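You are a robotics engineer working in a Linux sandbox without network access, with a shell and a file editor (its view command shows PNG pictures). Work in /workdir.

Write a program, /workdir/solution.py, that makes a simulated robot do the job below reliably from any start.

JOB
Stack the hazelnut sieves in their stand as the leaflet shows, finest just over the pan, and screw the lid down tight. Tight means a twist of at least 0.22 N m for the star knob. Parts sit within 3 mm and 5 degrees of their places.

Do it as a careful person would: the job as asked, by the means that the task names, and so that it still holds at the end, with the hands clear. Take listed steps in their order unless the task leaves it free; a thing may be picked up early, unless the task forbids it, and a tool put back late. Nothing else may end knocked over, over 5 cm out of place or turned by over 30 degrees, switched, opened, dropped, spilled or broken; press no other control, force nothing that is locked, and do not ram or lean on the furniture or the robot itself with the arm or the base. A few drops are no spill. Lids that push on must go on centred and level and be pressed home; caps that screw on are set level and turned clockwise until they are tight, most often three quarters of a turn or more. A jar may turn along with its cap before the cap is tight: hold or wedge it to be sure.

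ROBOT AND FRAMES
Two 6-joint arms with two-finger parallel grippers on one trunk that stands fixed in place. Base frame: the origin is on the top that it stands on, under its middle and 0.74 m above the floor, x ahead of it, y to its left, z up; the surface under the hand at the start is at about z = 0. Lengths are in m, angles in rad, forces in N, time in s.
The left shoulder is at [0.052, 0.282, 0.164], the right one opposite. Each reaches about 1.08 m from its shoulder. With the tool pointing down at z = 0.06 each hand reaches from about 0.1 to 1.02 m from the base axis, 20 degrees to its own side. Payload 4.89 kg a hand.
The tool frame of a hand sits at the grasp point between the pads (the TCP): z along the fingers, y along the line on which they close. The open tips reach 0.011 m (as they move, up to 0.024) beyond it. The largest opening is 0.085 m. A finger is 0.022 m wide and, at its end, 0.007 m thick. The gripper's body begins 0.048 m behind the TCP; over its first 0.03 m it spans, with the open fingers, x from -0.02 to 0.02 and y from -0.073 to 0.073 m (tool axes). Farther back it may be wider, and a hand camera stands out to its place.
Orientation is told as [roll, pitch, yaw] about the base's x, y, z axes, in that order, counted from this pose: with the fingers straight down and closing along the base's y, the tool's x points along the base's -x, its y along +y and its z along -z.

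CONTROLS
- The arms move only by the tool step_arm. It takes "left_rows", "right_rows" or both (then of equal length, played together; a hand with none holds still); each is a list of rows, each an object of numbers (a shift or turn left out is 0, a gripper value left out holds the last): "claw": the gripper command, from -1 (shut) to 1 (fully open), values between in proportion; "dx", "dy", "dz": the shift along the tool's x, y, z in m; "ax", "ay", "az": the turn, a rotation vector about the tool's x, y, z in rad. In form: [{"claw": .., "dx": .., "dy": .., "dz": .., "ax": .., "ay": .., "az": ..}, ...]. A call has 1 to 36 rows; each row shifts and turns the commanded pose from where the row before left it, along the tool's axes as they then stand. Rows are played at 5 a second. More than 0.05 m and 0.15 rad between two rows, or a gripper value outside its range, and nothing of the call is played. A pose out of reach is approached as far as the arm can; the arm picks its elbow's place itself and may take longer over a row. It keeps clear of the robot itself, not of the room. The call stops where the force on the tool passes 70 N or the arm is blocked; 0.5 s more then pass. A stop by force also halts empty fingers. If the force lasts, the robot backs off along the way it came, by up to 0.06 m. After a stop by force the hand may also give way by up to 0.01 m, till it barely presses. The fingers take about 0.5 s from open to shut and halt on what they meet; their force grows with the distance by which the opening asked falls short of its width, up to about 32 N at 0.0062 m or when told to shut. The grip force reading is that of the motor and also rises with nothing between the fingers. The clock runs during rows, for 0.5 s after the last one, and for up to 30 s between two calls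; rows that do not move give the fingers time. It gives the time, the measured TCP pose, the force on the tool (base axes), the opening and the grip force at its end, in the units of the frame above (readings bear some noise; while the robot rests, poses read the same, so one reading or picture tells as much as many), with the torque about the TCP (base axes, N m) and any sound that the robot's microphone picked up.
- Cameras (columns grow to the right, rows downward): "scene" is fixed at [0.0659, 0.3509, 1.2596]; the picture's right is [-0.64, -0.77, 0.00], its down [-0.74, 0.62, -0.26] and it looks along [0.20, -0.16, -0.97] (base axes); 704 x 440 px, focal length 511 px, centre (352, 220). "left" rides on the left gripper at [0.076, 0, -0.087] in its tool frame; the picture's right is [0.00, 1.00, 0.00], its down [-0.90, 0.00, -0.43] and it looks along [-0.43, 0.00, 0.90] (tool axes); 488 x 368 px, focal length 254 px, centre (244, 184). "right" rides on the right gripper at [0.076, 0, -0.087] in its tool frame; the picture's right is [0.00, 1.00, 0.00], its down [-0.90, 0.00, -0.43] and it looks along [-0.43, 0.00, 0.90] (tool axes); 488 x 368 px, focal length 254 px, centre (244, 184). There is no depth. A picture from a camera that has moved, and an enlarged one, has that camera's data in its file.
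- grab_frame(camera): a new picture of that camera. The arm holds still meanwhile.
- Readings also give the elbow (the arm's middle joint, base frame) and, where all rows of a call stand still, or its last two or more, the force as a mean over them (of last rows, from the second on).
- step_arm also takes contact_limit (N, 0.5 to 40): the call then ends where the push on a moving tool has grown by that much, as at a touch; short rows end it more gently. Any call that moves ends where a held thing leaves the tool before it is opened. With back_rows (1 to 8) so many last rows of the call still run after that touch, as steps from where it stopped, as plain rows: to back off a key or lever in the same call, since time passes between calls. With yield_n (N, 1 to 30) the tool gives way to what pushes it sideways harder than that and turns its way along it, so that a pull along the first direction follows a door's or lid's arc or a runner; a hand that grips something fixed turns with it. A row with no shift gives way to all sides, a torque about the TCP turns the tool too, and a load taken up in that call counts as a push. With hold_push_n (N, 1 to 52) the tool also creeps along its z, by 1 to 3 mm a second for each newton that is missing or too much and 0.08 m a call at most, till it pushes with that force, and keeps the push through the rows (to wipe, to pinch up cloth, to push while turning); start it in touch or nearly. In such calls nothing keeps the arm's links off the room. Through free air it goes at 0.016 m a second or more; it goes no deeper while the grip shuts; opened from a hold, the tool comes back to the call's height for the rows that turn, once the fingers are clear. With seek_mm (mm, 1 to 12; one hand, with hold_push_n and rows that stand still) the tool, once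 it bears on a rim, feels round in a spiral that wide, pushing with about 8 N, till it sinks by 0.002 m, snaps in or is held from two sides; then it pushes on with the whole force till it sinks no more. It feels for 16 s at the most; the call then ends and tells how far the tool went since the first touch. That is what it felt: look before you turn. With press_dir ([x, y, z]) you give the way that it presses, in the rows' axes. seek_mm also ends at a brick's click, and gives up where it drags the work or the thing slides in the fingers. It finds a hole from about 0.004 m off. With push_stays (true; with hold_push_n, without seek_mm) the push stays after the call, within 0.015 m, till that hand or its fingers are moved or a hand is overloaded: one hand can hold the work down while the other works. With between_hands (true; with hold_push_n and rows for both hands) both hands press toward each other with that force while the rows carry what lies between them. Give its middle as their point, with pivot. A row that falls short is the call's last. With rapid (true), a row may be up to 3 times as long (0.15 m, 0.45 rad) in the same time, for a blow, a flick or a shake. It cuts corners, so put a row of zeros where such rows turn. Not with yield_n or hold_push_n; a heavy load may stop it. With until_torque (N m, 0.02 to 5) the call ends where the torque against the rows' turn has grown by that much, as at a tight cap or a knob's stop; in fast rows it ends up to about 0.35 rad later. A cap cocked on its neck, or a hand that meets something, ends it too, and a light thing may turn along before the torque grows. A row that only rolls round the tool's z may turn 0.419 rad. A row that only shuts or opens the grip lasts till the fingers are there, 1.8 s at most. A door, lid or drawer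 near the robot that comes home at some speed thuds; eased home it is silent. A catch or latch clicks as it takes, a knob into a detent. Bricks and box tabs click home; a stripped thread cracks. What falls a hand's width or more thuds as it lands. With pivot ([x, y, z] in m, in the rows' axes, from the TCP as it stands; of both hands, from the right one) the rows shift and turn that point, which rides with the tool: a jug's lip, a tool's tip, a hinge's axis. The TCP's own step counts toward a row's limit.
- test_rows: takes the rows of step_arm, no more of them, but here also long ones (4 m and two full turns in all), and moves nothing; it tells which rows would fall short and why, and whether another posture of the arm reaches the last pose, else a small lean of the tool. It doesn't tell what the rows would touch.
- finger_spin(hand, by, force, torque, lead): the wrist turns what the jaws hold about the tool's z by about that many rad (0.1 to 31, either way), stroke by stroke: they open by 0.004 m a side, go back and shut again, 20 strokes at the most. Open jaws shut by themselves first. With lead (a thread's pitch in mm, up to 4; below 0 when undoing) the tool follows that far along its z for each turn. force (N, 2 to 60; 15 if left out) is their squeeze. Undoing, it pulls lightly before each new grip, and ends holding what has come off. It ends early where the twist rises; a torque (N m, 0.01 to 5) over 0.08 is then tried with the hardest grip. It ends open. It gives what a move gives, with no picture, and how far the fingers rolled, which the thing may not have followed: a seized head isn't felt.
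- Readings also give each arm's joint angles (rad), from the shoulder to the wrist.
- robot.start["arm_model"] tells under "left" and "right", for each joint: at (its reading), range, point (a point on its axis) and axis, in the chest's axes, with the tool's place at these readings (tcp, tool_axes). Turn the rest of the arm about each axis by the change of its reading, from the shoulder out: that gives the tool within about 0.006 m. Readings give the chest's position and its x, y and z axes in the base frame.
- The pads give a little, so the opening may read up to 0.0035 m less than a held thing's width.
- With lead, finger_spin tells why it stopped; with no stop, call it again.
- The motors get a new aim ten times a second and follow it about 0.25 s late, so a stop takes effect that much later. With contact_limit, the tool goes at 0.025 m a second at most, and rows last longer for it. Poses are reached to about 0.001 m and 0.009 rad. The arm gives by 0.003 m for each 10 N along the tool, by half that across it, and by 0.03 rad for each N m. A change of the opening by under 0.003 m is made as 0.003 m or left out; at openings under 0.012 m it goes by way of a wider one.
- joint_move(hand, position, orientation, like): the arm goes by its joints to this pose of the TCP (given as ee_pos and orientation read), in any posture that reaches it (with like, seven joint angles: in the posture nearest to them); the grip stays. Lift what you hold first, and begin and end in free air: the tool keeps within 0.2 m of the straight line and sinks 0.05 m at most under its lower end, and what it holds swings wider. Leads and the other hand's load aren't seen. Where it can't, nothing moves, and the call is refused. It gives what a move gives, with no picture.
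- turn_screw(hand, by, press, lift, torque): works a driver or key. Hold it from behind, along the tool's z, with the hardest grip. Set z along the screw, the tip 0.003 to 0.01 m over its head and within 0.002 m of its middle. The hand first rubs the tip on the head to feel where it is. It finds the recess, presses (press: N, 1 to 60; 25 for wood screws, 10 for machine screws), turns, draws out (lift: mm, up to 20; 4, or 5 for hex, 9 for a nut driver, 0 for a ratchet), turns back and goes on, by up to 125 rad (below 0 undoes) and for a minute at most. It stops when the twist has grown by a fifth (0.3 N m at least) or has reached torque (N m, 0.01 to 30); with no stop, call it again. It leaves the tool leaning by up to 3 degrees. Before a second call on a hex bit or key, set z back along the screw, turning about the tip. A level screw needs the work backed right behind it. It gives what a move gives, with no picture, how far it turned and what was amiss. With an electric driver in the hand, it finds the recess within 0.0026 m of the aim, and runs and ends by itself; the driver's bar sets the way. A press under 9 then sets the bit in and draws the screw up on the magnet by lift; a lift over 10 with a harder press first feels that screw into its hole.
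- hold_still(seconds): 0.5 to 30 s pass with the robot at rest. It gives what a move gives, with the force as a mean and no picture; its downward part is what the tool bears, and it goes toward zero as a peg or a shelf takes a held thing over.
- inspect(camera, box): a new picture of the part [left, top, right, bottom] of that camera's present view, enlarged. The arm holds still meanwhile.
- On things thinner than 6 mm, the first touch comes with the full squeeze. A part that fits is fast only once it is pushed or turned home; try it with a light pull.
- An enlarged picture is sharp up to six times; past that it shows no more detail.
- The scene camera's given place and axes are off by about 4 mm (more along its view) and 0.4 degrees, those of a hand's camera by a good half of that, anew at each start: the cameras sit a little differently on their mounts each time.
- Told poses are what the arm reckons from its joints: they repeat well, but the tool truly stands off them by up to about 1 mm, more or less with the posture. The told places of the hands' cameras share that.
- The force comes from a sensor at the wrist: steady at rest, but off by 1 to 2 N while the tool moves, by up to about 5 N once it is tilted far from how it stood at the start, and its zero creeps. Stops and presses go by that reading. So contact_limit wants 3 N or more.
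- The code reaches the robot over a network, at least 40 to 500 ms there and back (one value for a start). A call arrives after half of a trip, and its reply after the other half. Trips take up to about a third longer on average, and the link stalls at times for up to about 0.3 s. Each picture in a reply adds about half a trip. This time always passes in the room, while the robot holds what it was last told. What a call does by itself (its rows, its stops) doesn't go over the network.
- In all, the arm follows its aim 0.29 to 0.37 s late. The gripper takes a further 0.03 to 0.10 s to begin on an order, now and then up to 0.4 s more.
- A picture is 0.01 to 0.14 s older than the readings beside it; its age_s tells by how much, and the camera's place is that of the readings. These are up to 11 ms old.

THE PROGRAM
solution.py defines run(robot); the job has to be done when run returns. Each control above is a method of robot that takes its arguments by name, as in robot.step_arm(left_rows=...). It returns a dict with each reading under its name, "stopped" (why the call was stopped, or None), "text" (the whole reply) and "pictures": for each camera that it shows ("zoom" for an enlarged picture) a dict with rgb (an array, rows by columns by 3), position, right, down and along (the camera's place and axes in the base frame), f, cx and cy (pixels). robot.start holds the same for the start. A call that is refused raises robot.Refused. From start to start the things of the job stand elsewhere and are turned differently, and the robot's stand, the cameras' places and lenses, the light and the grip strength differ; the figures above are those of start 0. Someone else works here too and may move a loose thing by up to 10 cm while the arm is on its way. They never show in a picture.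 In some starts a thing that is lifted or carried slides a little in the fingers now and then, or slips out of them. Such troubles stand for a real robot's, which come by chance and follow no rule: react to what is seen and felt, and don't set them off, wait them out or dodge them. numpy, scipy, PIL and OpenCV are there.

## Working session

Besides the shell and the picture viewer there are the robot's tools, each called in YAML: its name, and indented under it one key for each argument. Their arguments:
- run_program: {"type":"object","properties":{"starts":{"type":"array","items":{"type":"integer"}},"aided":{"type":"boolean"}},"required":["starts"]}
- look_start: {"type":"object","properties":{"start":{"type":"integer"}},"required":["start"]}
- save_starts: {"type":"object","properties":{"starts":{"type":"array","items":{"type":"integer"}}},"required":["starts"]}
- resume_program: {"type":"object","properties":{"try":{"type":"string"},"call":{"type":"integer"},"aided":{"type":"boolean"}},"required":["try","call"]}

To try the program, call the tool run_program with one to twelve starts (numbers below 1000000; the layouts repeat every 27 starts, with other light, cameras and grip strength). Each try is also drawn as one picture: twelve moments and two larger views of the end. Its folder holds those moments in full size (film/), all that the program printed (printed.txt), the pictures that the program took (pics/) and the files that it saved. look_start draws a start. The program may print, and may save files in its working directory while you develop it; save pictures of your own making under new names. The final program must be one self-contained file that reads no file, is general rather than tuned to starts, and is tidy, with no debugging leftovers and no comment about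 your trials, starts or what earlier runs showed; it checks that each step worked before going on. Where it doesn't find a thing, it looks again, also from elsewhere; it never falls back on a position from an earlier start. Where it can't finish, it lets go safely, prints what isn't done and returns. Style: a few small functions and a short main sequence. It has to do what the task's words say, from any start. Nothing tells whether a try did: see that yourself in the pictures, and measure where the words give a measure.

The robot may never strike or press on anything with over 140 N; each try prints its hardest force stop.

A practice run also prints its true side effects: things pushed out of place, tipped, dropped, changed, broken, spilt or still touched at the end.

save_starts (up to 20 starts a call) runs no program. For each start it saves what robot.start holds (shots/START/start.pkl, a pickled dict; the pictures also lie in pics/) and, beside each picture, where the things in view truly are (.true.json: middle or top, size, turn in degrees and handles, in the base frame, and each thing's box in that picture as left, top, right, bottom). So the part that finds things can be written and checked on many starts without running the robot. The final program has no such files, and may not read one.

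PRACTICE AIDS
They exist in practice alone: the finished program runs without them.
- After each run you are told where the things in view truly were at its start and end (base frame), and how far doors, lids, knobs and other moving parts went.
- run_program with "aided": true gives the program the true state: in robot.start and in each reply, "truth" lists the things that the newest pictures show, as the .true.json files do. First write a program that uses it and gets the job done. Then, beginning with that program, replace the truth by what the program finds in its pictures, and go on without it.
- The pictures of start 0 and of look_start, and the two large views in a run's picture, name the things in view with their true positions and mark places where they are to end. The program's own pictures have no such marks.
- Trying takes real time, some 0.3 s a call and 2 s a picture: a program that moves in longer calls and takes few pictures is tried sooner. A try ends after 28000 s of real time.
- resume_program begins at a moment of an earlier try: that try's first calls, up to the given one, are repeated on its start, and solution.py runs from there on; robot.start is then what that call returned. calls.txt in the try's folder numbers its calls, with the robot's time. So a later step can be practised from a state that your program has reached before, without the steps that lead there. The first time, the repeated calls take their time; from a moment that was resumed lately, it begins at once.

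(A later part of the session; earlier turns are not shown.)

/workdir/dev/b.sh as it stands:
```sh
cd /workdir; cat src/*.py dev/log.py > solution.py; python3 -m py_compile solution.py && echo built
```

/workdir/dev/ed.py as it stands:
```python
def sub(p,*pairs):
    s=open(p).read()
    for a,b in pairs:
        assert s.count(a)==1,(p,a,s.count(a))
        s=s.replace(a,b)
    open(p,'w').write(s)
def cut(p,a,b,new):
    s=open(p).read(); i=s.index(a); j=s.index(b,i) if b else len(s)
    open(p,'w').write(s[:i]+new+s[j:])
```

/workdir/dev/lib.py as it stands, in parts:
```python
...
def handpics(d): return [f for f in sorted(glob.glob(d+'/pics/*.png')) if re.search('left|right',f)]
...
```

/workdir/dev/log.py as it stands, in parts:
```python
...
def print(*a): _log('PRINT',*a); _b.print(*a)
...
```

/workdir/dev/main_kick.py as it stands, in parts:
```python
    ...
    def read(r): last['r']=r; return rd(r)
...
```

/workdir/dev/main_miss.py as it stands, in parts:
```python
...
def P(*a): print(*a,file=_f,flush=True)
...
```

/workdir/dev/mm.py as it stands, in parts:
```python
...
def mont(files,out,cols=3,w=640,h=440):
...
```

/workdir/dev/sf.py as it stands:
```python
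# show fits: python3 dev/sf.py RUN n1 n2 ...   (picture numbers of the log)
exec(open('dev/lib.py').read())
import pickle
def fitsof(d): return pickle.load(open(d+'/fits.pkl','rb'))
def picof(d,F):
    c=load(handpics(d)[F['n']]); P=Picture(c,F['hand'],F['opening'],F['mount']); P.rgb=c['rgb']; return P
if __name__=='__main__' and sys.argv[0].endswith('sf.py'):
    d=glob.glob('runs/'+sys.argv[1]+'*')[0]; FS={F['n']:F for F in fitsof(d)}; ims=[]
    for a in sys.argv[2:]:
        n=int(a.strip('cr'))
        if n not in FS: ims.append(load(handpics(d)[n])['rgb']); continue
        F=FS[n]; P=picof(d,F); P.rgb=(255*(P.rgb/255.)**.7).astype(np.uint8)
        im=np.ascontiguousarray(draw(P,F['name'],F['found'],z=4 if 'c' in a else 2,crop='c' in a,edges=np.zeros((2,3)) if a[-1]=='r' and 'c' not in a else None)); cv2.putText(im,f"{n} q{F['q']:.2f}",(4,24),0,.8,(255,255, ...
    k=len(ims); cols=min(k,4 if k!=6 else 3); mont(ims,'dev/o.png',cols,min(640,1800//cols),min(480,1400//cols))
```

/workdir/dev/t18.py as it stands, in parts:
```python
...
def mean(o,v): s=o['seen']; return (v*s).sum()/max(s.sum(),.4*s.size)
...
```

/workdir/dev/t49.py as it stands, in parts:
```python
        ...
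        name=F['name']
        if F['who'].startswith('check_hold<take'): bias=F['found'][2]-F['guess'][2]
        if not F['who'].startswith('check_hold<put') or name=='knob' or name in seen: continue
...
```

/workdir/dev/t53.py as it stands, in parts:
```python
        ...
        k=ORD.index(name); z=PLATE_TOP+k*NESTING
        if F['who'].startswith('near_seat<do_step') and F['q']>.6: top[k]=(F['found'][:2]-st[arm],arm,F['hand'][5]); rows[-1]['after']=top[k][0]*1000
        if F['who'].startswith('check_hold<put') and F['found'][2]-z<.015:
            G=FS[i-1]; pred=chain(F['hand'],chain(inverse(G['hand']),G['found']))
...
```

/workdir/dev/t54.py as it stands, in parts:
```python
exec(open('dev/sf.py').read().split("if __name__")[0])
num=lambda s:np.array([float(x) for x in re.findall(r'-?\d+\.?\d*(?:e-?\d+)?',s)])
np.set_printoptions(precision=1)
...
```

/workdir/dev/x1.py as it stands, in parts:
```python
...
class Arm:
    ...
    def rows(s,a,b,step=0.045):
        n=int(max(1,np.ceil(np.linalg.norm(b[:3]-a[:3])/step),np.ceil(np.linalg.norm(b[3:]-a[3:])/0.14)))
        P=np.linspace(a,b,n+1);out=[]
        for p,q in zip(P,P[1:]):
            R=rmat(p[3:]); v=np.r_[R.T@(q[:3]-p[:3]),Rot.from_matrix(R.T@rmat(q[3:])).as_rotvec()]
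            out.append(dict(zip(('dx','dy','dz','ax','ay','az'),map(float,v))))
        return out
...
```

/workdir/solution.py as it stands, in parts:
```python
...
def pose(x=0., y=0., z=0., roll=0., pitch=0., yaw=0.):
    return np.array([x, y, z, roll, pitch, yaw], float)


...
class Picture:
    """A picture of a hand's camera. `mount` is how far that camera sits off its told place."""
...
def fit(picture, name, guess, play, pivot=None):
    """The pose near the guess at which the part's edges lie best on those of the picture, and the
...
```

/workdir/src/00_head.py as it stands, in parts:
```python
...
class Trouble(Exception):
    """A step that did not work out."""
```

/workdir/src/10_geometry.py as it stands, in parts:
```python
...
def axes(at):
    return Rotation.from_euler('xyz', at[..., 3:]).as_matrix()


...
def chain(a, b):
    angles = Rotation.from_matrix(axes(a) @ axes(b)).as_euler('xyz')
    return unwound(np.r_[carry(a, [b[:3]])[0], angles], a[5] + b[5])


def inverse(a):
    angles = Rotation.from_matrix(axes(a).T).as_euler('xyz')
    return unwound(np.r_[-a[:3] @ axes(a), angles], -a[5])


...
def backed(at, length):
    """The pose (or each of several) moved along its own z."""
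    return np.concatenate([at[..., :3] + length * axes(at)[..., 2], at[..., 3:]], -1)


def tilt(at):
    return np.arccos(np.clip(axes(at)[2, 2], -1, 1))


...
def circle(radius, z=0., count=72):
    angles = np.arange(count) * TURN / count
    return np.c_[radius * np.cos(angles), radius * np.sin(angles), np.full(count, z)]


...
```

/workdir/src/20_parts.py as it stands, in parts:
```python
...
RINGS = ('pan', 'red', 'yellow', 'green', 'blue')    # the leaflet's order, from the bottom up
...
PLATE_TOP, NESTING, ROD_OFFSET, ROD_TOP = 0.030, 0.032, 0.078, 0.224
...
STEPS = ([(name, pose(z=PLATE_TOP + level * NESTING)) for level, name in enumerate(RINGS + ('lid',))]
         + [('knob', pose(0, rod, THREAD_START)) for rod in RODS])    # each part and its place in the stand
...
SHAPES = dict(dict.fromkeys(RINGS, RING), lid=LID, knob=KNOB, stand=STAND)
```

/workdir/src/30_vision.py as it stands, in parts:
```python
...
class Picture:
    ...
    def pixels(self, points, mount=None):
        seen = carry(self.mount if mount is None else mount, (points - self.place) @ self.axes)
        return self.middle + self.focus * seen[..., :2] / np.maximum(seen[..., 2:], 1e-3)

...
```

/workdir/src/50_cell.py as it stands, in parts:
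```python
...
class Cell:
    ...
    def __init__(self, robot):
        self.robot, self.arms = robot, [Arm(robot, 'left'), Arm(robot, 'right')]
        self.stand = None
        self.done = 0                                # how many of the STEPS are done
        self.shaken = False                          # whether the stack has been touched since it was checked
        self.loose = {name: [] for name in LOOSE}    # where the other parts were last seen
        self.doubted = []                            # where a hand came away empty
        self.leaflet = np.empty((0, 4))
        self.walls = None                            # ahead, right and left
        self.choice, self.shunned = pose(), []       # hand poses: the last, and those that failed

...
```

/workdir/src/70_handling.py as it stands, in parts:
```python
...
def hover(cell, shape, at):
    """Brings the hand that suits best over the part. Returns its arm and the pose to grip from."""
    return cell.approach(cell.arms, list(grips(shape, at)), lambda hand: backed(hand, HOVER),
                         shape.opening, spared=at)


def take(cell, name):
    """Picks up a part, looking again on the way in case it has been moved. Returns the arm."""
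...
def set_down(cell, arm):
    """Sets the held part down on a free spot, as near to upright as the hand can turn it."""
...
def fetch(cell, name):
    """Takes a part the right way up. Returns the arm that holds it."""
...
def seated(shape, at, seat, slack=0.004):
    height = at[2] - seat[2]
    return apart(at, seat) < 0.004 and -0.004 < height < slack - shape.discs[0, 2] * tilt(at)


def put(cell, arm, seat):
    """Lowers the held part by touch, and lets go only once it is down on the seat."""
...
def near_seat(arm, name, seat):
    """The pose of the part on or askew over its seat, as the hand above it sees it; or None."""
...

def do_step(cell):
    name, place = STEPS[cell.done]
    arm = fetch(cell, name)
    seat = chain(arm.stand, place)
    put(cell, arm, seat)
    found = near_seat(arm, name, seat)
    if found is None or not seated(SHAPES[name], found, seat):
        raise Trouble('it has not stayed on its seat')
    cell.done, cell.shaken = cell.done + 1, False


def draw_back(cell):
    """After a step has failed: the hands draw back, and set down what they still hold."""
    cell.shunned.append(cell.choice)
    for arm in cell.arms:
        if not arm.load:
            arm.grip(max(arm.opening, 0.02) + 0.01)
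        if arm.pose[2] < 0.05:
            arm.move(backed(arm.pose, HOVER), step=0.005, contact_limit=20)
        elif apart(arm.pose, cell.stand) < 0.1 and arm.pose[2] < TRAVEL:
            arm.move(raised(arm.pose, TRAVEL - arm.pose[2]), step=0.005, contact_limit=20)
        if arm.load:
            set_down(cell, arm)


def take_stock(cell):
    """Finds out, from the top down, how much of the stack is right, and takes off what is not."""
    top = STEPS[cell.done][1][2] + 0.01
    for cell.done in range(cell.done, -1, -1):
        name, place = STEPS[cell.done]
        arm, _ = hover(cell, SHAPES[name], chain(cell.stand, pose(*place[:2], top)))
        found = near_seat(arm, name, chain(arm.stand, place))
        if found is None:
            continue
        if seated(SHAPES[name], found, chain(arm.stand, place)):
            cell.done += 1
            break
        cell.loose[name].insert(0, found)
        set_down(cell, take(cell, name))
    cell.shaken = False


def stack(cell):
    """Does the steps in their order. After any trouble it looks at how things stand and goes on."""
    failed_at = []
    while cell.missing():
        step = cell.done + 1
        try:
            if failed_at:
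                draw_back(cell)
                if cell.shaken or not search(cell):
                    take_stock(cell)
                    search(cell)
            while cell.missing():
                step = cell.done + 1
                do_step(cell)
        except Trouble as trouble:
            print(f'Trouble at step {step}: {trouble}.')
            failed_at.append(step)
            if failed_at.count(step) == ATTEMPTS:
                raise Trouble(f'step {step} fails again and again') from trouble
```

View /workdir/dev/o.png

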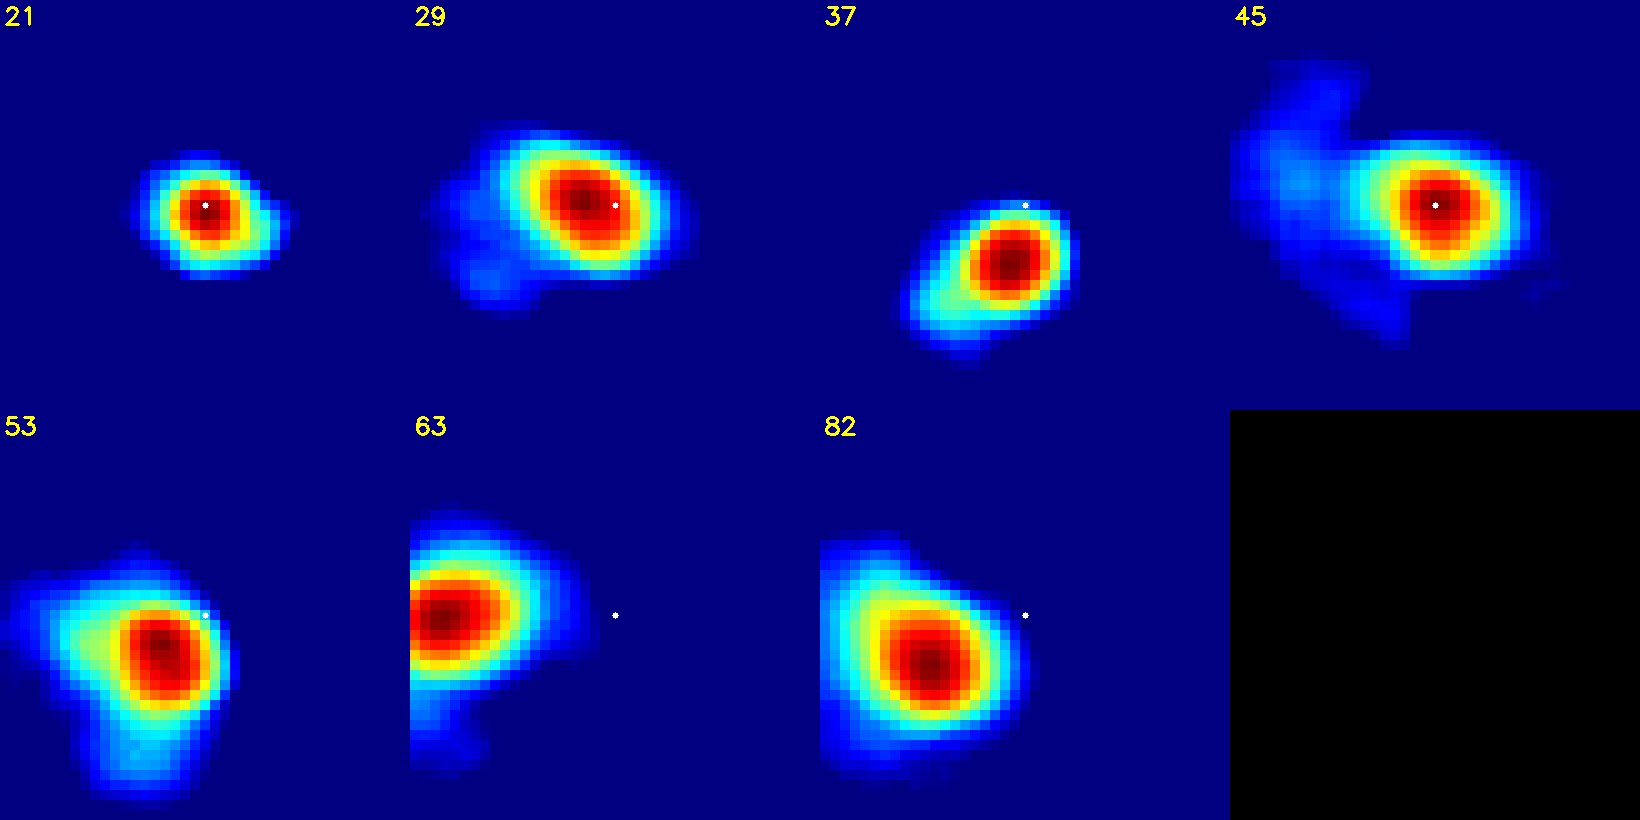

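```bash
cd /workdir && cat > dev/t55.py <<'EOF'
exec(open('dev/sf.py').read().split("if __name__")[0])
d=glob.glob('runs/046_start200*')[0]; FS={F['n']:F for F in fitsof(d)}; ims=[]
for n in (58,59,60,77,91,92):
    F=FS[n]; P=picof(d,F); z=5
    im=cv2.resize(P.rgb,None,fx=z,fy=z,interpolation=cv2.INTER_CUBIC)
    for lev in range(5):
        uv=(P.pixels(circle(.06,.0395+.03+.032*lev,120)+(0.3803,-.0311,0))+.5)*z-.5
        for u,v in uv: cv2.circle(im,(int(u),int(v)),2,(255,0,255),-1)
    im=np.ascontiguousarray(im[40*z:220*z,124*z:364*z]); cv2.putText(im,str(n),(4,44),0,1.5,(255,255,0),3); ims.append(im)
mont(ims,'dev/o.png',3,620,465)
EOF
python3 dev/t55.py
```

```text
(no output)
```

View /workdir/dev/o.png

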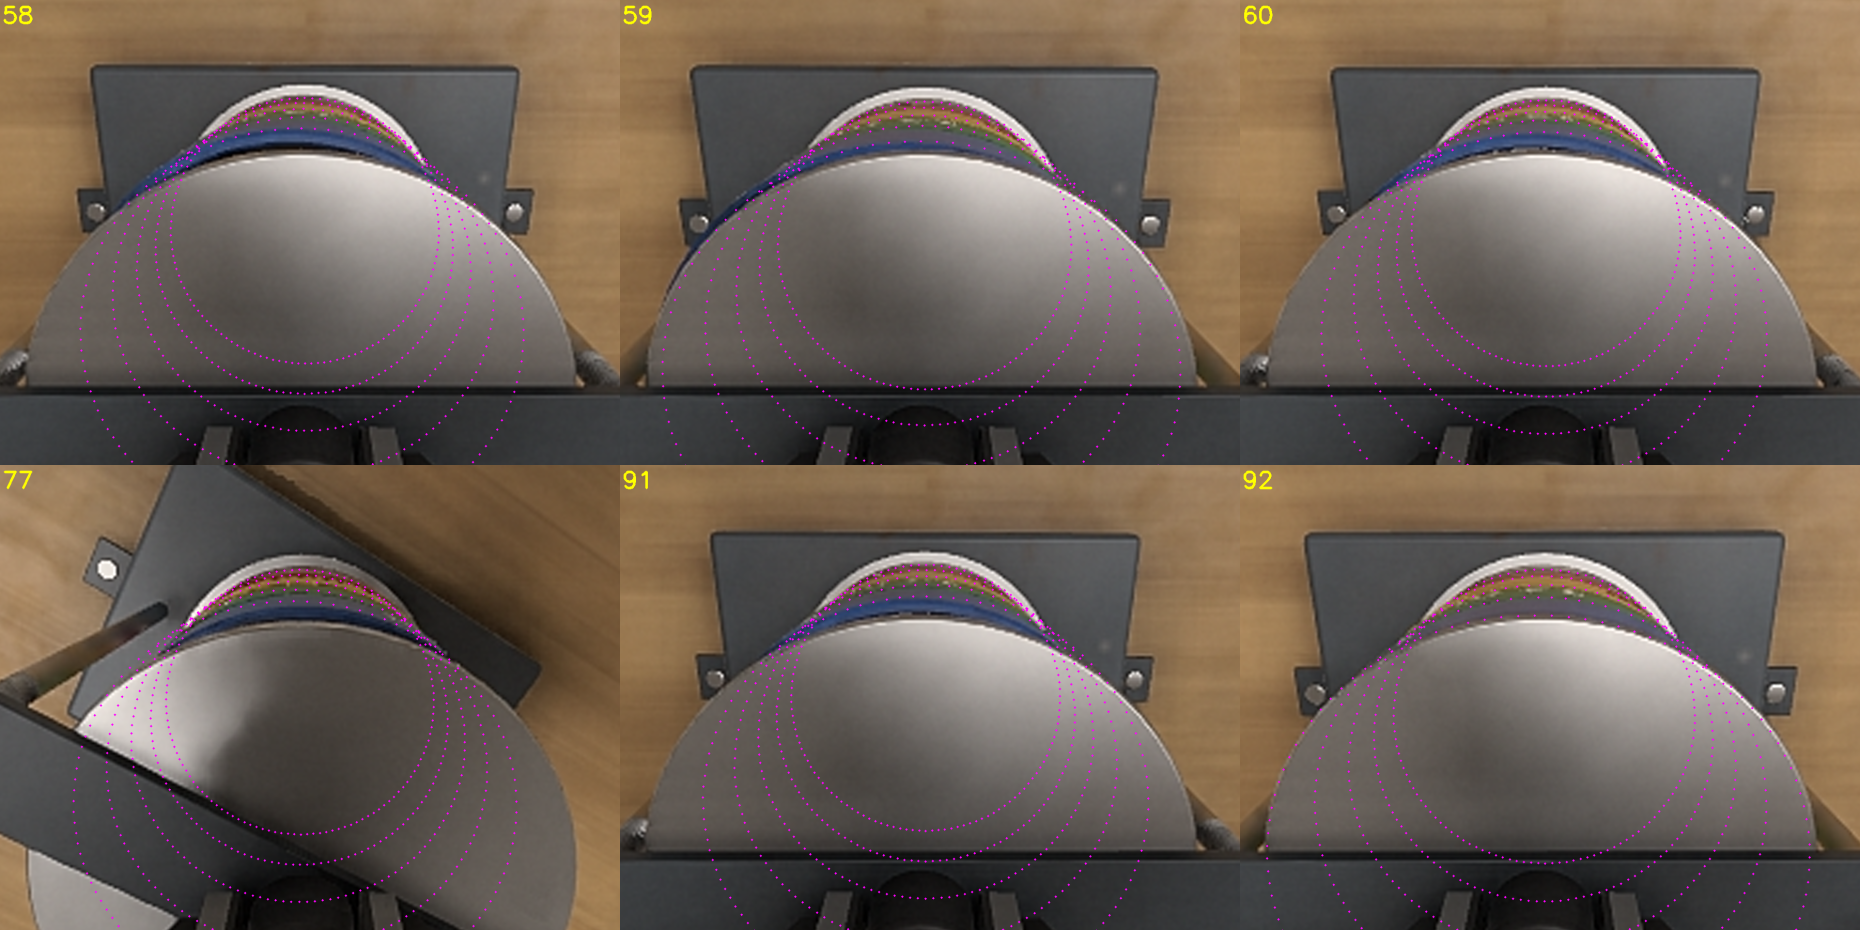

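```bash
cd /workdir && grep -n " 259\.\| 260\." runs/046_start200/calls.txt; cat > dev/main_watch.py <<'EOF'

import warnings; warnings.simplefilter('ignore')
_f=open('log.txt','w')
def P(*a): print(*a,file=_f,flush=True)
np.set_printoptions(precision=1,suppress=True,linewidth=200)
def run(robot):
    class A(Arm):
        def __init__(s,robot,name):
            s.robot,s.name,s.side=robot,name,1 if name=='left' else -1; s.load=None; s.read(robot.start)
    arm=A(robot,'right'); arm.mount=np.array([-0.0016,0.0027,0.0015,-0.0018,0.0027,-0.0052]); seat=pose(.3807,-.0314,.158)
    for k in range(50):
        r=robot.hold_still(seconds=4 if k>15 else .5); rep=robot.grab_frame(camera='right')
        f,q=fit(Picture(rep['pictures']['right'],arm.pose,arm.opening,arm.mount),'blue',seat,pose(.005,.005,.003,.04,.04))
        P('%.1f'%r['time'],(f-seat)[:5]*1000,'%.2f'%q,[(t['name'][:3],np.round(np.array(t['centre'])*1000-[380,-30,0]).astype(int).tolist(),int(t['yaw'])) for t in rep.get('truth',[]) if 'sieve' in t['name'] and 'lid' not in t['name']])
EOF
cat src/*.py dev/main_watch.py > solution.py
```

```text
164:164 259.7 s step_arm
165:165 259.8 s grab_frame
```

resume_program:
  try: "046_start200"
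  call: 165
  aided: true

```text
start 200: the program ran to its end; ended at 460 s after 100 calls; force stops 0; side effects: none; picture: runs/048_start200/film.png
truly, at the start (base frame, m): sieve pan middle [0.508, -0.456, 0.02], turned -154.0 degrees; red sieve middle [0.529, -0.162, 0.02], turned -180.0 degrees; yellow sieve middle [0.296, 0.444, 0.02], turned -149.0 degrees; green sieve middle [0.247, -0.289, 0.02], turned 86.0 degrees; blue sieve middle [0.197, 0.073, 0.02], turned 78.0 degrees; sieve lid middle [0.482, 0.171, 0.019], turned -73.0 degrees; star knob middle [0.372, -0.306, 0.01], turned -91.0 degrees; star knob middle [0.489, -0.327, 0.01], turned -163.0 degrees; leaflet middle [0.688, 0.18, 0.133], turned -92.0 degrees
truly, at the end (base frame, m): sieve pan middle [0.38, -0.03, 0.05], turned -64.0 degrees; red sieve middle [0.38, -0.031, 0.082], turned -136.0 degrees; yellow sieve middle [0.38, -0.031, 0.114], turned -132.0 degrees; green sieve middle [0.38, -0.032, 0.146], turned 161.0 degrees; blue sieve middle [0.38, -0.032, 0.178], turned 77.0 degrees; sieve lid middle [0.482, 0.171, 0.019], turned -73.0 degrees; star knob middle [0.372, -0.306, 0.01], turned -91.0 degrees; star knob middle [0.489, -0.327, 0.01], turned -163.0 degrees; leaflet middle [0.688, 0.18, 0.133], turned -92.0 degrees
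```

```bash
cd /workdir && cat runs/048*/log.txt
```

```text
260.9 [ 0.4 -1.1 -0.8 -7.  -0. ] 0.91 [('sie', [0, 0, 50], -64), ('red', [0, -1, 82], -136), ('yel', [0, -1, 114], -132), ('gre', [0, -2, 146], 161), ('blu', [0, -2, 178], 77)]
262.6 [ 0.5 -1.3 -0.6 -9.  -0.3] 0.92 [('sie', [0, 0, 50], -64), ('red', [0, -1, 82], -136), ('yel', [0, -1, 114], -132), ('gre', [0, -2, 146], 161), ('blu', [0, -2, 178], 77)]
264.2 [ 0.5 -1.2 -0.8 -7.   0. ] 0.93 [('sie', [0, 0, 50], -64), ('red', [0, -1, 82], -136), ('yel', [0, -1, 114], -132), ('gre', [0, -2, 146], 161), ('blu', [0, -2, 178], 77)]
265.9 [ 0.5 -1.2 -0.9 -6.4 -0. ] 0.92 [('sie', [0, 0, 50], -64), ('red', [0, -1, 82], -136), ('yel', [0, -1, 114], -132), ('gre', [0, -2, 146], 161), ('blu', [0, -2, 178], 77)]
267.4 [ 0.4 -1.2 -0.7 -9.6  0. ] 0.91 [('sie', [0, 0, 50], -64), ('red', [0, -1, 82], -136), ('yel', [0, -1, 114], -132), ('gre', [0, -2, 146], 161), ('blu', [0, -2, 178], 77)]
269.0 [ 0.5 -1.2 -0.7 -7.8 -0.2] 0.91 [('sie', [0, 0, 50], -64), ('red', [0, -1, 82], -136), ('yel', [0, -1, 114], -132), ('gre', [0, -2, 146], 161), ('blu', [0, -2, 178], 77)]
270.6 [ 0.5 -1.3 -0.6 -8.6  0.2] 0.92 [('sie', [0, 0, 50], -64), ('red', [0, -1, 82], -136), ('yel', [0, -1, 114], -132), ('gre', [0, -2, 146], 161), ('blu', [0, -2, 178], 77)]
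272.2 [ 0.5 -1.3 -0.7 -8.9  0.1] 0.93 [('sie', [0, 0, 50], -64), ('red', [0, -1, 82], -136), ('yel', [0, -1, 114], -132), ('gre', [0, -2, 146], 161), ('blu', [0, -2, 178], 77)]
273.8 [  0.5  -1.4  -0.5 -10.5  -0.1] 0.91 [('sie', [0, 0, 50], -64), ('red', [0, -1, 82], -136), ('yel', [0, -1, 114], -132), ('gre', [0, -2, 146], 161), ('blu', [0, -2, 178], 77)]
275.4 [  0.5  -1.3  -0.6 -10.9  -0.2] 0.91 [('sie', [0, 0, 50], -64), ('red', [0, -1, 82], -136), ('yel', [0, -1, 114], -132), ('gre', [0, -2, 146], 161), ('blu', [0, -2, 178], 77)]
277.0 [ 0.5 -1.3 -0.6 -9.6 -0.1] 0.91 [('sie', [0, 0, 50], -64), ('red', [0, -1, 82], -136), ('yel', [0, -1, 114], -132), ('gre', [0, -2, 146], 161), ('blu', [0, -2, 178], 77)]
278.8 [ 0.4 -1.1 -0.8 -7.2 -0.1] 0.92 [('sie', [0, 0, 50], -64), ('red', [0, -1, 82], -136), ('yel', [0, -1, 114], -132), ('gre', [0, -2, 146], 161), ('blu', [0, -2, 178], 77)]
280.4 [ 0.4 -1.1 -0.8 -6.1  0. ] 0.90 [('sie', [0, 0, 50], -64), ('red', [0, -1, 82], -136), ('yel', [0, -1, 114], -132), ('gre', [0, -2, 146], 161), ('blu', [0, -2, 178], 77)]
282.1 [ 0.5 -1.2 -0.6 -9.4 -0.3] 0.91 [('sie', [0, 0, 50], -64), ('red', [0, -1, 82], -136), ('yel', [0, -1, 114], -132), ('gre', [0, -2, 146], 161), ('blu', [0, -2, 178], 77)]
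283.9 [ 0.4 -1.2 -0.7 -8.2  0.1] 0.92 [('sie', [0, 0, 50], -64), ('red', [0, -1, 82], -136), ('yel', [0, -1, 114], -132), ('gre', [0, -2, 146], 161), ('blu', [0, -2, 178], 77)]
285.4 [ 0.5 -1.2 -0.7 -7.2  0. ] 0.90 [('sie', [0, 0, 50], -64), ('red', [0, -1, 82], -136), ('yel', [0, -1, 114], -132), ('gre', [0, -2, 146], 161), ('blu', [0, -2, 178], 77)]
290.6 [ 0.5 -1.3 -0.6 -9.1 -0.1] 0.91 [('sie', [0, 0, 50], -64), ('red', [0, -1, 82], -136), ('yel', [0, -1, 114], -132), ('gre', [0, -2, 146], 161), ('blu', [0, -2, 178], 77)]
295.7 [ 0.5 -1.2 -0.7 -8.4 -0.2] 0.92 [('sie', [0, 0, 50], -64), ('red', [0, -1, 82], -136), ('yel', [0, -1, 114], -132), ('gre', [0, -2, 146], 161), ('blu', [0, -2, 178], 77)]
300.9 [ 0.4 -1.2 -0.8 -8.4 -0.2] 0.91 [('sie', [0, 0, 50], -64), ('red', [0, -1, 82], -136), ('yel', [0, -1, 114], -132), ('gre', [0, -2, 146], 161), ('blu', [0, -2, 178], 77)]
305.9 [ 0.4 -1.2 -0.9 -8.6 -0.1] 0.92 [('sie', [0, 0, 50], -64), ('red', [0, -1, 82], -136), ('yel', [0, -1, 114], -132), ('gre', [0, -2, 146], 161), ('blu', [0, -2, 178], 77)]
311.1 [  0.4  -1.3  -0.6 -10.7  -0.1] 0.92 [('sie', [0, 0, 50], -64), ('red', [0, -1, 82], -136), ('yel', [0, -1, 114], -132), ('gre', [0, -2, 146], 161), ('blu', [0, -2, 178], 77)]
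316.1 [  0.4  -1.3  -0.6 -10.5  -0.2] 0.91 [('sie', [0, 0, 50], -64), ('red', [0, -1, 82], -136), ('yel', [0, -1, 114], -132), ('gre', [0, -2, 146], 161), ('blu', [0, -2, 178], 77)]
321.4 [ 0.5 -1.1 -0.8 -7.2  0.1] 0.92 [('sie', [0, 0, 50], -64), ('red', [0, -1, 82], -136), ('yel', [0, -1, 114], -132), ('gre', [0, -2, 146], 161), ('blu', [0, -2, 178], 77)]
326.4 [ 0.5 -1.2 -0.7 -8.  -0.1] 0.92 [('sie', [0, 0, 50], -64), ('red', [0, -1, 82], -136), ('yel', [0, -1, 114], -132), ('gre', [0, -2, 146], 161), ('blu', [0, -2, 178], 77)]
331.5 [  0.4  -1.4  -0.6 -10.8   0.2] 0.91 [('sie', [0, 0, 50], -64), ('red', [0, -1, 82], -136), ('yel', [0, -1, 114], -132), ('gre', [0, -2, 146], 161), ('blu', [0, -2, 178], 77)]
336.7 [ 0.4 -1.2 -0.8 -8.7 -0.1] 0.93 [('sie', [0, 0, 50], -64), ('red', [0, -1, 82], -136), ('yel', [0, -1, 114], -132), ('gre', [0, -2, 146], 161), ('blu', [0, -2, 178], 77)]
341.8 [ 0.4 -1.2 -0.7 -7.7  0.2] 0.91 [('sie', [0, 0, 50], -64), ('red', [0, -1, 82], -136), ('yel', [0, -1, 114], -132), ('gre', [0, -2, 146], 161), ('blu', [0, -2, 178], 77)]
346.9 [ 0.4 -1.3 -0.7 -9.5  0. ] 0.91 [('sie', [0, 0, 50], -64), ('red', [0, -1, 82], -136), ('yel', [0, -1, 114], -132), ('gre', [0, -2, 146], 161), ('blu', [0, -2, 178], 77)]
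352.1 [ 0.5 -1.2 -0.7 -7.7 -0.2] 0.92 [('sie', [0, 0, 50], -64), ('red', [0, -1, 82], -136), ('yel', [0, -1, 114], -132), ('gre', [0, -2, 146], 161), ('blu', [0, -2, 178], 77)]
357.2 [ 0.4 -1.2 -0.7 -7.9 -0.1] 0.91 [('sie', [0, 0, 50], -64), ('red', [0, -1, 82], -136), ('yel', [0, -1, 114], -132), ('gre', [0, -2, 146], 161), ('blu', [0, -2, 178], 77)]
362.3 [ 0.5 -1.2 -0.7 -7.1 -0.2] 0.92 [('sie', [0, 0, 50], -64), ('red', [0, -1, 82], -136), ('yel', [0, -1, 114], -132), ('gre', [0, -2, 146], 161), ('blu', [0, -2, 178], 77)]
367.4 [ 0.4 -1.2 -0.7 -7.2  0.2] 0.91 [('sie', [0, 0, 50], -64), ('red', [0, -1, 82], -136), ('yel', [0, -1, 114], -132), ('gre', [0, -2, 146], 161), ('blu', [0, -2, 178], 77)]
372.4 [ 0.5 -1.2 -0.7 -8.1  0.1] 0.91 [('sie', [0, 0, 50], -64), ('red', [0, -1, 82], -136), ('yel', [0, -1, 114], -132), ('gre', [0, -2, 146], 161), ('blu', [0, -2, 178], 77)]
377.5 [ 0.4 -1.2 -0.7 -8.6  0.1] 0.91 [('sie', [0, 0, 50], -64), ('red', [0, -1, 82], -136), ('yel', [0, -1, 114], -132), ('gre', [0, -2, 146], 161), ('blu', [0, -2, 178], 77)]
382.6 [ 0.4 -1.2 -0.8 -8.1  0. ] 0.91 [('sie', [0, 0, 50], -64), ('red', [0, -1, 82], -136), ('yel', [0, -1, 114], -132), ('gre', [0, -2, 146], 161), ('blu', [0, -2, 178], 77)]
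387.6 [ 0.5 -1.1 -0.8 -6.8  0.2] 0.90 [('sie', [0, 0, 50], -64), ('red', [0, -1, 82], -136), ('yel', [0, -1, 114], -132), ('gre', [0, -2, 146], 161), ('blu', [0, -2, 178], 77)]
392.7 [ 0.5 -1.2 -0.7 -8.4 -0. ] 0.92 [('sie', [0, 0, 50], -64), ('red', [0, -1, 82], -136), ('yel', [0, -1, 114], -132), ('gre', [0, -2, 146], 161), ('blu', [0, -2, 178], 77)]
397.9 [ 0.5 -1.3 -0.7 -9.   0. ] 0.91 [('sie', [0, 0, 50], -64), ('red', [0, -1, 82], -136), ('yel', [0, -1, 114], -132), ('gre', [0, -2, 146], 161), ('blu', [0, -2, 178], 77)]
403.0 [ 0.4 -1.2 -0.7 -7.9 -0.1] 0.90 [('sie', [0, 0, 50], -64), ('red', [0, -1, 82], -136), ('yel', [0, -1, 114], -132), ('gre', [0, -2, 146], 161), ('blu', [0, -2, 178], 77)]
408.2 [ 0.4 -1.2 -0.7 -8.2 -0.2] 0.91 [('sie', [0, 0, 50], -64), ('red', [0, -1, 82], -136), ('yel', [0, -1, 114], -132), ('gre', [0, -2, 146], 161), ('blu', [0, -2, 178], 77)]
413.2 [ 0.5 -1.2 -0.7 -9.9 -0. ] 0.90 [('sie', [0, 0, 50], -64), ('red', [0, -1, 82], -136), ('yel', [0, -1, 114], -132), ('gre', [0, -2, 146], 161), ('blu', [0, -2, 178], 77)]
418.3 [ 0.5 -1.3 -0.6 -9.4  0.1] 0.91 [('sie', [0, 0, 50], -64), ('red', [0, -1, 82], -136), ('yel', [0, -1, 114], -132), ('gre', [0, -2, 146], 161), ('blu', [0, -2, 178], 77)]
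423.4 [ 0.4 -1.2 -0.7 -9.8 -0.1] 0.91 [('sie', [0, 0, 50], -64), ('red', [0, -1, 82], -136), ('yel', [0, -1, 114], -132), ('gre', [0, -2, 146], 161), ('blu', [0, -2, 178], 77)]
428.5 [ 0.4 -1.2 -0.8 -7.2  0.3] 0.91 [('sie', [0, 0, 50], -64), ('red', [0, -1, 82], -136), ('yel', [0, -1, 114], -132), ('gre', [0, -2, 146], 161), ('blu', [0, -2, 178], 77)]
433.6 [ 0.4 -1.2 -0.7 -9.1  0.3] 0.92 [('sie', [0, 0, 50], -64), ('red', [0, -1, 82], -136), ('yel', [0, -1, 114], -132), ('gre', [0, -2, 146], 161), ('blu', [0, -2, 178], 77)]
438.8 [ 0.5 -1.1 -0.8 -8.2  0. ] 0.90 [('sie', [0, 0, 50], -64), ('red', [0, -1, 82], -136), ('yel', [0, -1, 114], -132), ('gre', [0, -2, 146], 161), ('blu', [0, -2, 178], 77)]
443.9 [ 0.5 -1.2 -0.8 -7.4 -0.2] 0.91 [('sie', [0, 0, 50], -64), ('red', [0, -1, 82], -136), ('yel', [0, -1, 114], -132), ('gre', [0, -2, 146], 161), ('blu', [0, -2, 178], 77)]
449.0 [ 0.4 -1.3 -0.6 -9.8  0. ] 0.92 [('sie', [0, 0, 50], -64), ('red', [0, -1, 82], -136), ('yel', [0, -1, 114], -132), ('gre', [0, -2, 146], 161), ('blu', [0, -2, 178], 77)]
454.2 [ 0.4 -1.2 -0.7 -8.3 -0.1] 0.92 [('sie', [0, 0, 50], -64), ('red', [0, -1, 82], -136), ('yel', [0, -1, 114], -132), ('gre', [0, -2, 146], 161), ('blu', [0, -2, 178], 77)]
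459.3 [ 0.4 -1.1 -0.8 -7.6  0. ] 0.90 [('sie', [0, 0, 50], -64), ('red', [0, -1, 82], -136), ('yel', [0, -1, 114], -132), ('gre', [0, -2, 146], 161), ('blu', [0, -2, 178], 77)]
```

```bash
cd /workdir && ls runs/*/fits.pkl | cut -d/ -f2 | cut -c1-3 | uniq -c; cat > dev/t56.py <<'EOF'
exec(open('dev/sf.py').read().split("if __name__")[0])
num=lambda s:np.array([float(x) for x in re.findall(r'-?\d+\.?\d*(?:e-?\d+)?',s)])
np.set_printoptions(precision=2)
ORD=RINGS+('lid',); rows=[]
for d in [g for a in sys.argv[1:] for g in sorted(glob.glob('runs/'+a+'*'))]:
    if not os.path.exists(d+'/fits.pkl'): continue
    L=open(d+'/log.txt').read().split('\n'); st={l.split()[2]:num(l.split(']')[1])[:2] for l in L if ' calib ' in l}
    FS=fitsof(d); hp=handpics(d); top={}; prev=None
    for i,F in enumerate(FS):
        name=F['name']; arm='left' if 'left' in hp[F['n']] else 'right'
        if name not in ORD: continue
        k=ORD.index(name); z=PLATE_TOP+k*NESTING
        if (F['who'].startswith('near_seat<do_step') or F['who'].startswith('near_seat<in_place')) and F['q']>.72 and rows and rows[-1]['name']==name and FS[i-1]['who'].startswith('check_hold<put'):
            f=backed(F['found'],.03)[:2]; top[k]=(f-st[arm],arm,F['hand'][5]); rows[-1]['after']=(F['found'][:2]-st[arm])*1000
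        if F['who'].startswith('check_hold<put') and F['found'][2]-z<.015 and FS[i-1]['who'].startswith('check_hold<put') and (k==0 or k-1 in top):
            G=FS[i-1]; pred=chain(F['hand'],chain(inverse(G['hand']),G['found'])); A=axes(F['hand'])[:2,:2].copy()
            s=np.sign(chain(inverse(F['hand']),F['found'])[1]) if name!='lid' else 1; A[:,1]*=s
            rows.append(dict(run=d[5:],A=A,s=s,name=name,arm=arm,yaw=F['hand'][5],h=(F['found'][2]-z)*1000,at=(F['found'][:2]-st[arm])*1000,pred=(pred[:2]-st[arm])*1000,sup=top[k-1][0]*1000 if k else np.zeros(2),tilt=(F['found'][3:5]*1000)))
print(len(rows))
import matplotlib; matplotlib.use('Agg'); import matplotlib.pyplot as plt
fig,ax=plt.subplots(2,4,figsize=(18,9))
for j,(names,title) in enumerate(((('red',),'red'),(('yellow','green','blue'),'upper'))):
    R=[r for r in rows if r['name'] in names]
    for i,(f,t) in enumerate(((lambda r:r['pred']@r['A'],'pred hand'),(lambda r:(r['pred']-r['sup'])@r['A'],'pred-sup hand'),(lambda r:(r['at']-r['sup'])@r['A'],'at-sup hand'),(lambda r:r['pred'],'pred base'))):
        for r in R: p=f(r); ax[j,i].plot(*p,'o' if r['s']>0 else 's',color='g' if r['h']<2.8 else 'orange' if r['h']<5.5 else 'r')
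        ax[j,i].set(title=title+' '+t,xlim=(-2.5,2.5),ylim=(-2.5,2.5)); ax[j,i].grid()
    D=np.array([(r['after']-r['at'])@r['A'] for r in R if 'after' in r]); print(title,'after-at',D.mean(0),D.std(0),len(D))
    D=np.array([(r['at']-r['pred'])@r['A'] for r in R]); print(title,'at-pred',D.mean(0),D.std(0),len(D))
    D=np.array([r['after']@r['A'] for r in R if 'after' in r]); print(title,'after',D.mean(0),D.std(0),len(D))
D=np.array([r['after']@r['A'] for r in rows if 'after' in r and r['name']=='pan']); print('pan after',D.mean(0),D.std(0),len(D))
D=np.array([r['at']@r['A'] for r in rows if 'after' in r and r['name']=='pan']); print('pan at',D.mean(0),D.std(0),len(D))
plt.tight_layout(); plt.savefig('dev/o.png',dpi=90)
EOF
python3 dev/t56.py 03 040 041 042 045 046
```

```text
      1 022
      6 023
      4 026
      6 027
      4 028
      4 029
     12 036
     12 039
     12 045
     12 046
199Traceback (most recent call last):
  File "/workdir/dev/t56.py", line 20, in <module>
    import matplotlib; matplotlib.use('Agg'); import matplotlib.pyplot as plt
    ^^^^^^^^^^^^^^^^^
ModuleNotFoundError: No module named 'matplotlib'
```

```bash
cd /workdir && python3 - <<'EOF'
s=open('dev/t56.py').read()
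s=s.replace("import matplotlib; matplotlib.use('Agg'); import matplotlib.pyplot as plt\nfig,ax=plt.subplots(2,4,figsize=(18,9))","ims=[]")
s=s.replace("""        for r in R: p=f(r); ax[j,i].plot(*p,'o' if r['s']>0 else 's',color='g' if r['h']<2.8 else 'orange' if r['h']<5.5 else 'r')
        ax[j,i].set(title=title+' '+t,xlim=(-2.5,2.5),ylim=(-2.5,2.5)); ax[j,i].grid()""","""        im=np.full((450,450,3),255,np.uint8)
        for g in range(-2,3): cv2.line(im,(225+90*g,0),(225+90*g,450),(200,200,200) if g else (0,0,0)); cv2.line(im,(0,225+90*g),(450,225+90*g),(200,200,200) if g else (0,0,0))
        for r in R: p=f(r); cv2.circle(im,(int(225+90*p[0]),int(225-90*p[1])),5,(0,160,0) if r['h']<2.8 else (255,160,0) if r['h']<5.5 else (255,0,0),-1 if r['s']>0 else 2)
        cv2.putText(im,title+' '+t,(4,20),0,.7,(0,0,0),2); ims.append(im)""")
s=s.replace("plt.tight_layout(); plt.savefig('dev/o.png',dpi=90)","mont(ims,'dev/o.png',4,450,450)")
open('dev/t56.py','w').write(s)
EOF
python3 dev/t56.py 03 040 041 042 045 046
```

```text
199
red after-at [-0.25 -0.18] [0.43 0.48] 28
red at-pred [ 0.01 -0.06] [0.34 0.45] 34
red after [-0.13 -0.06] [0.35 0.49] 28
upper after-at [-0.14 -0.15] [0.26 0.51] 71
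upper at-pred [ 0.05 -0.05] [0.27 0.43] 75
upper after [ 0.11 -0.12] [0.36 0.62] 71
pan after [0.22 0.05] [0.29 0.32] 29
pan at [0.42 0.52] [0.3  0.47] 29
```

View /workdir/dev/o.png

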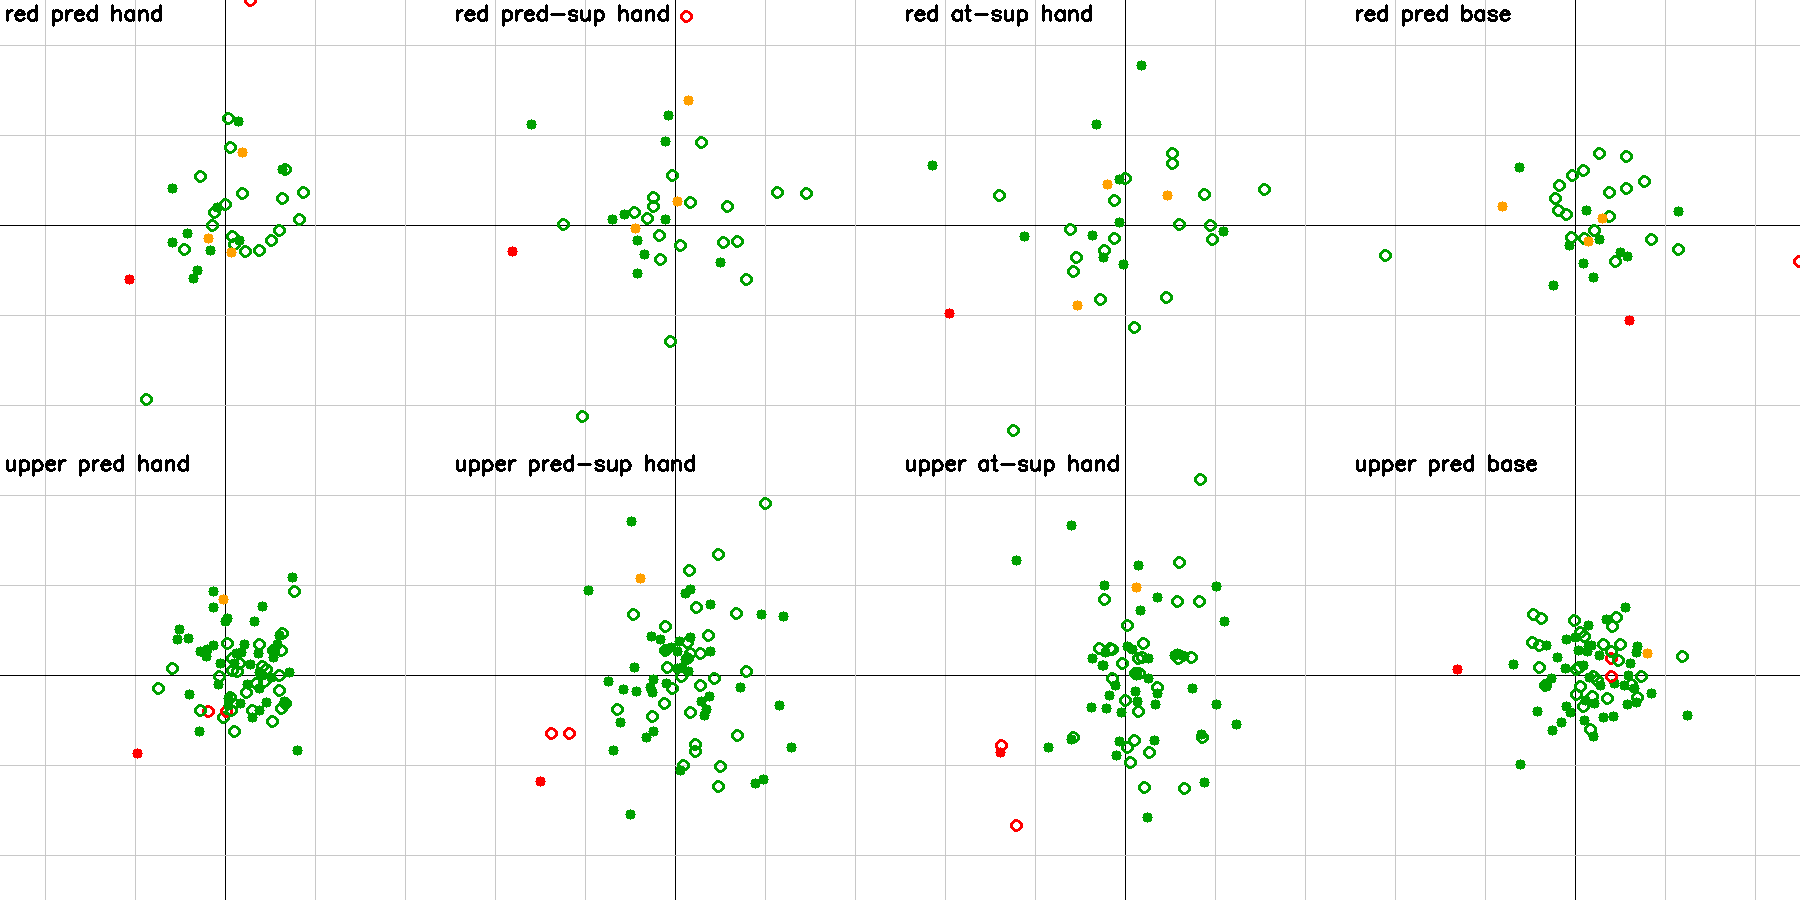

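```bash
cd /workdir && cat > dev/t57.py <<'EOF'
exec(open('dev/sf.py').read().split("if __name__")[0])
num=lambda s:np.array([float(x) for x in re.findall(r'-?\d+\.?\d*(?:e-?\d+)?',s)])
np.set_printoptions(precision=2)
ORD=RINGS+('lid',); out={}
for d in [g for a in sys.argv[1:] for g in sorted(glob.glob('runs/'+a+'*'))]:
    FS=fitsof(d)
    for i,F in enumerate(FS):
        name=F['name']
        if name=='stand' or F['q']<.7: continue
        kind=name if name in('pan','lid','knob') else 'sieve'
        if F['who'].startswith('check_hold<take') and tilt(F['found'])<.03 and F['hand'][2]<.05:
            A=axes(F['hand'])[:2,:2].copy(); A[:,1]*=np.sign(chain(inverse(F['hand']),F['found'])[1]) if kind in('pan','sieve') else 1
            out.setdefault((kind,'take z, xy-prev'),[]).append(np.r_[F['found'][2],(F['found'][:2]-FS[i-1]['found'][:2])@A]*1000)
        if F['who'].startswith('near_seat<do_step') or F['who'].startswith('near_seat<in_place'):
            A=axes(F['hand'])[:2,:2].copy(); A[:,1]*=np.sign(chain(inverse(F['hand']),F['found'])[1]) if kind in('pan','sieve') else 1
            e=F['found']-F['guess']; t=A.T@axes(F['found'])[:2,2]
            out.setdefault((kind,'seat z, xy, lean'),[]).append(np.r_[e[2],e[:2]@A,t]*1000)
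        if F['who'].startswith('check_hold<put') and kind!='knob' and F['found'][2]-PLATE_TOP-ORD.index(name)*NESTING<.002:
            A=axes(F['hand'])[:2,:2].copy(); A[:,1]*=np.sign(chain(inverse(F['hand']),F['found'])[1]) if kind in('pan','sieve') else 1
            out.setdefault((kind,'put z, lean'),[]).append(np.r_[F['found'][2]-PLATE_TOP-ORD.index(name)*NESTING,A.T@axes(F['found'])[:2,2]]*1000)
for k,v in sorted(out.items()): v=np.array(v); print(k,len(v),'median',np.median(v,0),'sd',v.std(0))
EOF
python3 dev/t57.py 036 039 045 046
```

```text
('knob', 'seat z, xy, lean') 36 median [ 0.    0.28 -0.09  0.28 -0.15] sd [0.63 0.35 0.24 2.05 1.68]
('knob', 'take z, xy-prev') 67 median [ 0.03 -0.04 -0.09] sd [0.46 0.42 0.66]
('lid', 'put z, lean') 37 median [-0.07 -1.02 -0.23] sd [0.3  2.24 3.46]
('lid', 'seat z, xy, lean') 19 median [-0.26  0.01  0.07  0.15 -0.01] sd [0.38 0.31 0.32 0.57 1.9 ]
('lid', 'take z, xy-prev') 44 median [-0.13 -0.01  0.06] sd [0.25 0.16 0.8 ]
('pan', 'put z, lean') 54 median [-1.04  0.86 -3.94] sd [0.73 3.12 3.29]
('pan', 'seat z, xy, lean') 29 median [-0.77  0.17  0.01  0.39  0.04] sd [0.38 0.22 0.33 2.83 2.11]
('pan', 'take z, xy-prev') 49 median [-0.68  0.53 -0.17] sd [0.58 0.87 0.59]
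('sieve', 'put z, lean') 247 median [-0.69 -0.43 -2.1 ] sd [4.22 3.75 3.56]
('sieve', 'seat z, xy, lean') 99 median [-0.56  0.02 -0.07  0.18  0.12] sd [0.4  0.35 0.56 2.85 2.04]
('sieve', 'take z, xy-prev') 203 median [-0.46  0.18 -0.24] sd [0.53 1.1  0.69]
```

```bash
cd /workdir && cat > /tmp/e3.py <<'EOF'
exec(open('dev/ed.py').read())
cut('src/70_handling.py','def do_step(cell):','def draw_back','''def accept(cell, found, seat):
    """Counts the step as done if its part is down on the seat, and returns whether it is."""
    name = STEPS[cell.done][0]
    if found is None or not seated(SHAPES[name], found, seat):
        return False
    off_axis = np.clip(0.6 * (found - seat)[:2], -0.001, 0.001)    # nested rings have some play
    cell.done, cell.shaken, cell.shift = cell.done + 1, False, pose(*off_axis * (name in RINGS))
    return True


def do_step(cell):
    name, place = STEPS[cell.done]
    arm = fetch(cell, name)
    seat = chain(arm.stand, place)
    put(cell, arm, seat + cell.shift)
    if not accept(cell, near_seat(arm, name, seat), seat):
        raise Trouble('it has not stayed on its seat')


''')
cut('src/70_handling.py','def take_stock(cell):','def stack','''def take_stock(cell):
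    """Finds out, from the top down, how much of the stack is right, and takes off what is not."""
    top = STEPS[cell.done][1][2] + 0.01
    for cell.done in range(cell.done, -1, -1):
        name, place = STEPS[cell.done]
        arm, _ = hover(cell, SHAPES[name], chain(cell.stand, pose(*place[:2], top)))
        seat = chain(arm.stand, place)
        found = near_seat(arm, name, seat)
        if accept(cell, found, seat):
            return
        if found is not None:
            cell.loose[name].insert(0, found)
            set_down(cell, take(cell, name))
    cell.shaken, cell.shift = False, pose()


''')
sub('src/50_cell.py',("        self.shaken = False                          # whether the stack has been touched since it was checked\n",
"        self.shaken = False                          # whether the stack was touched since its last check\n        self.shift = pose()                          # how far off its place the next part is aimed\n"))
EOF
python3 /tmp/e3.py; sh dev/b.sh
```

```text
built
```

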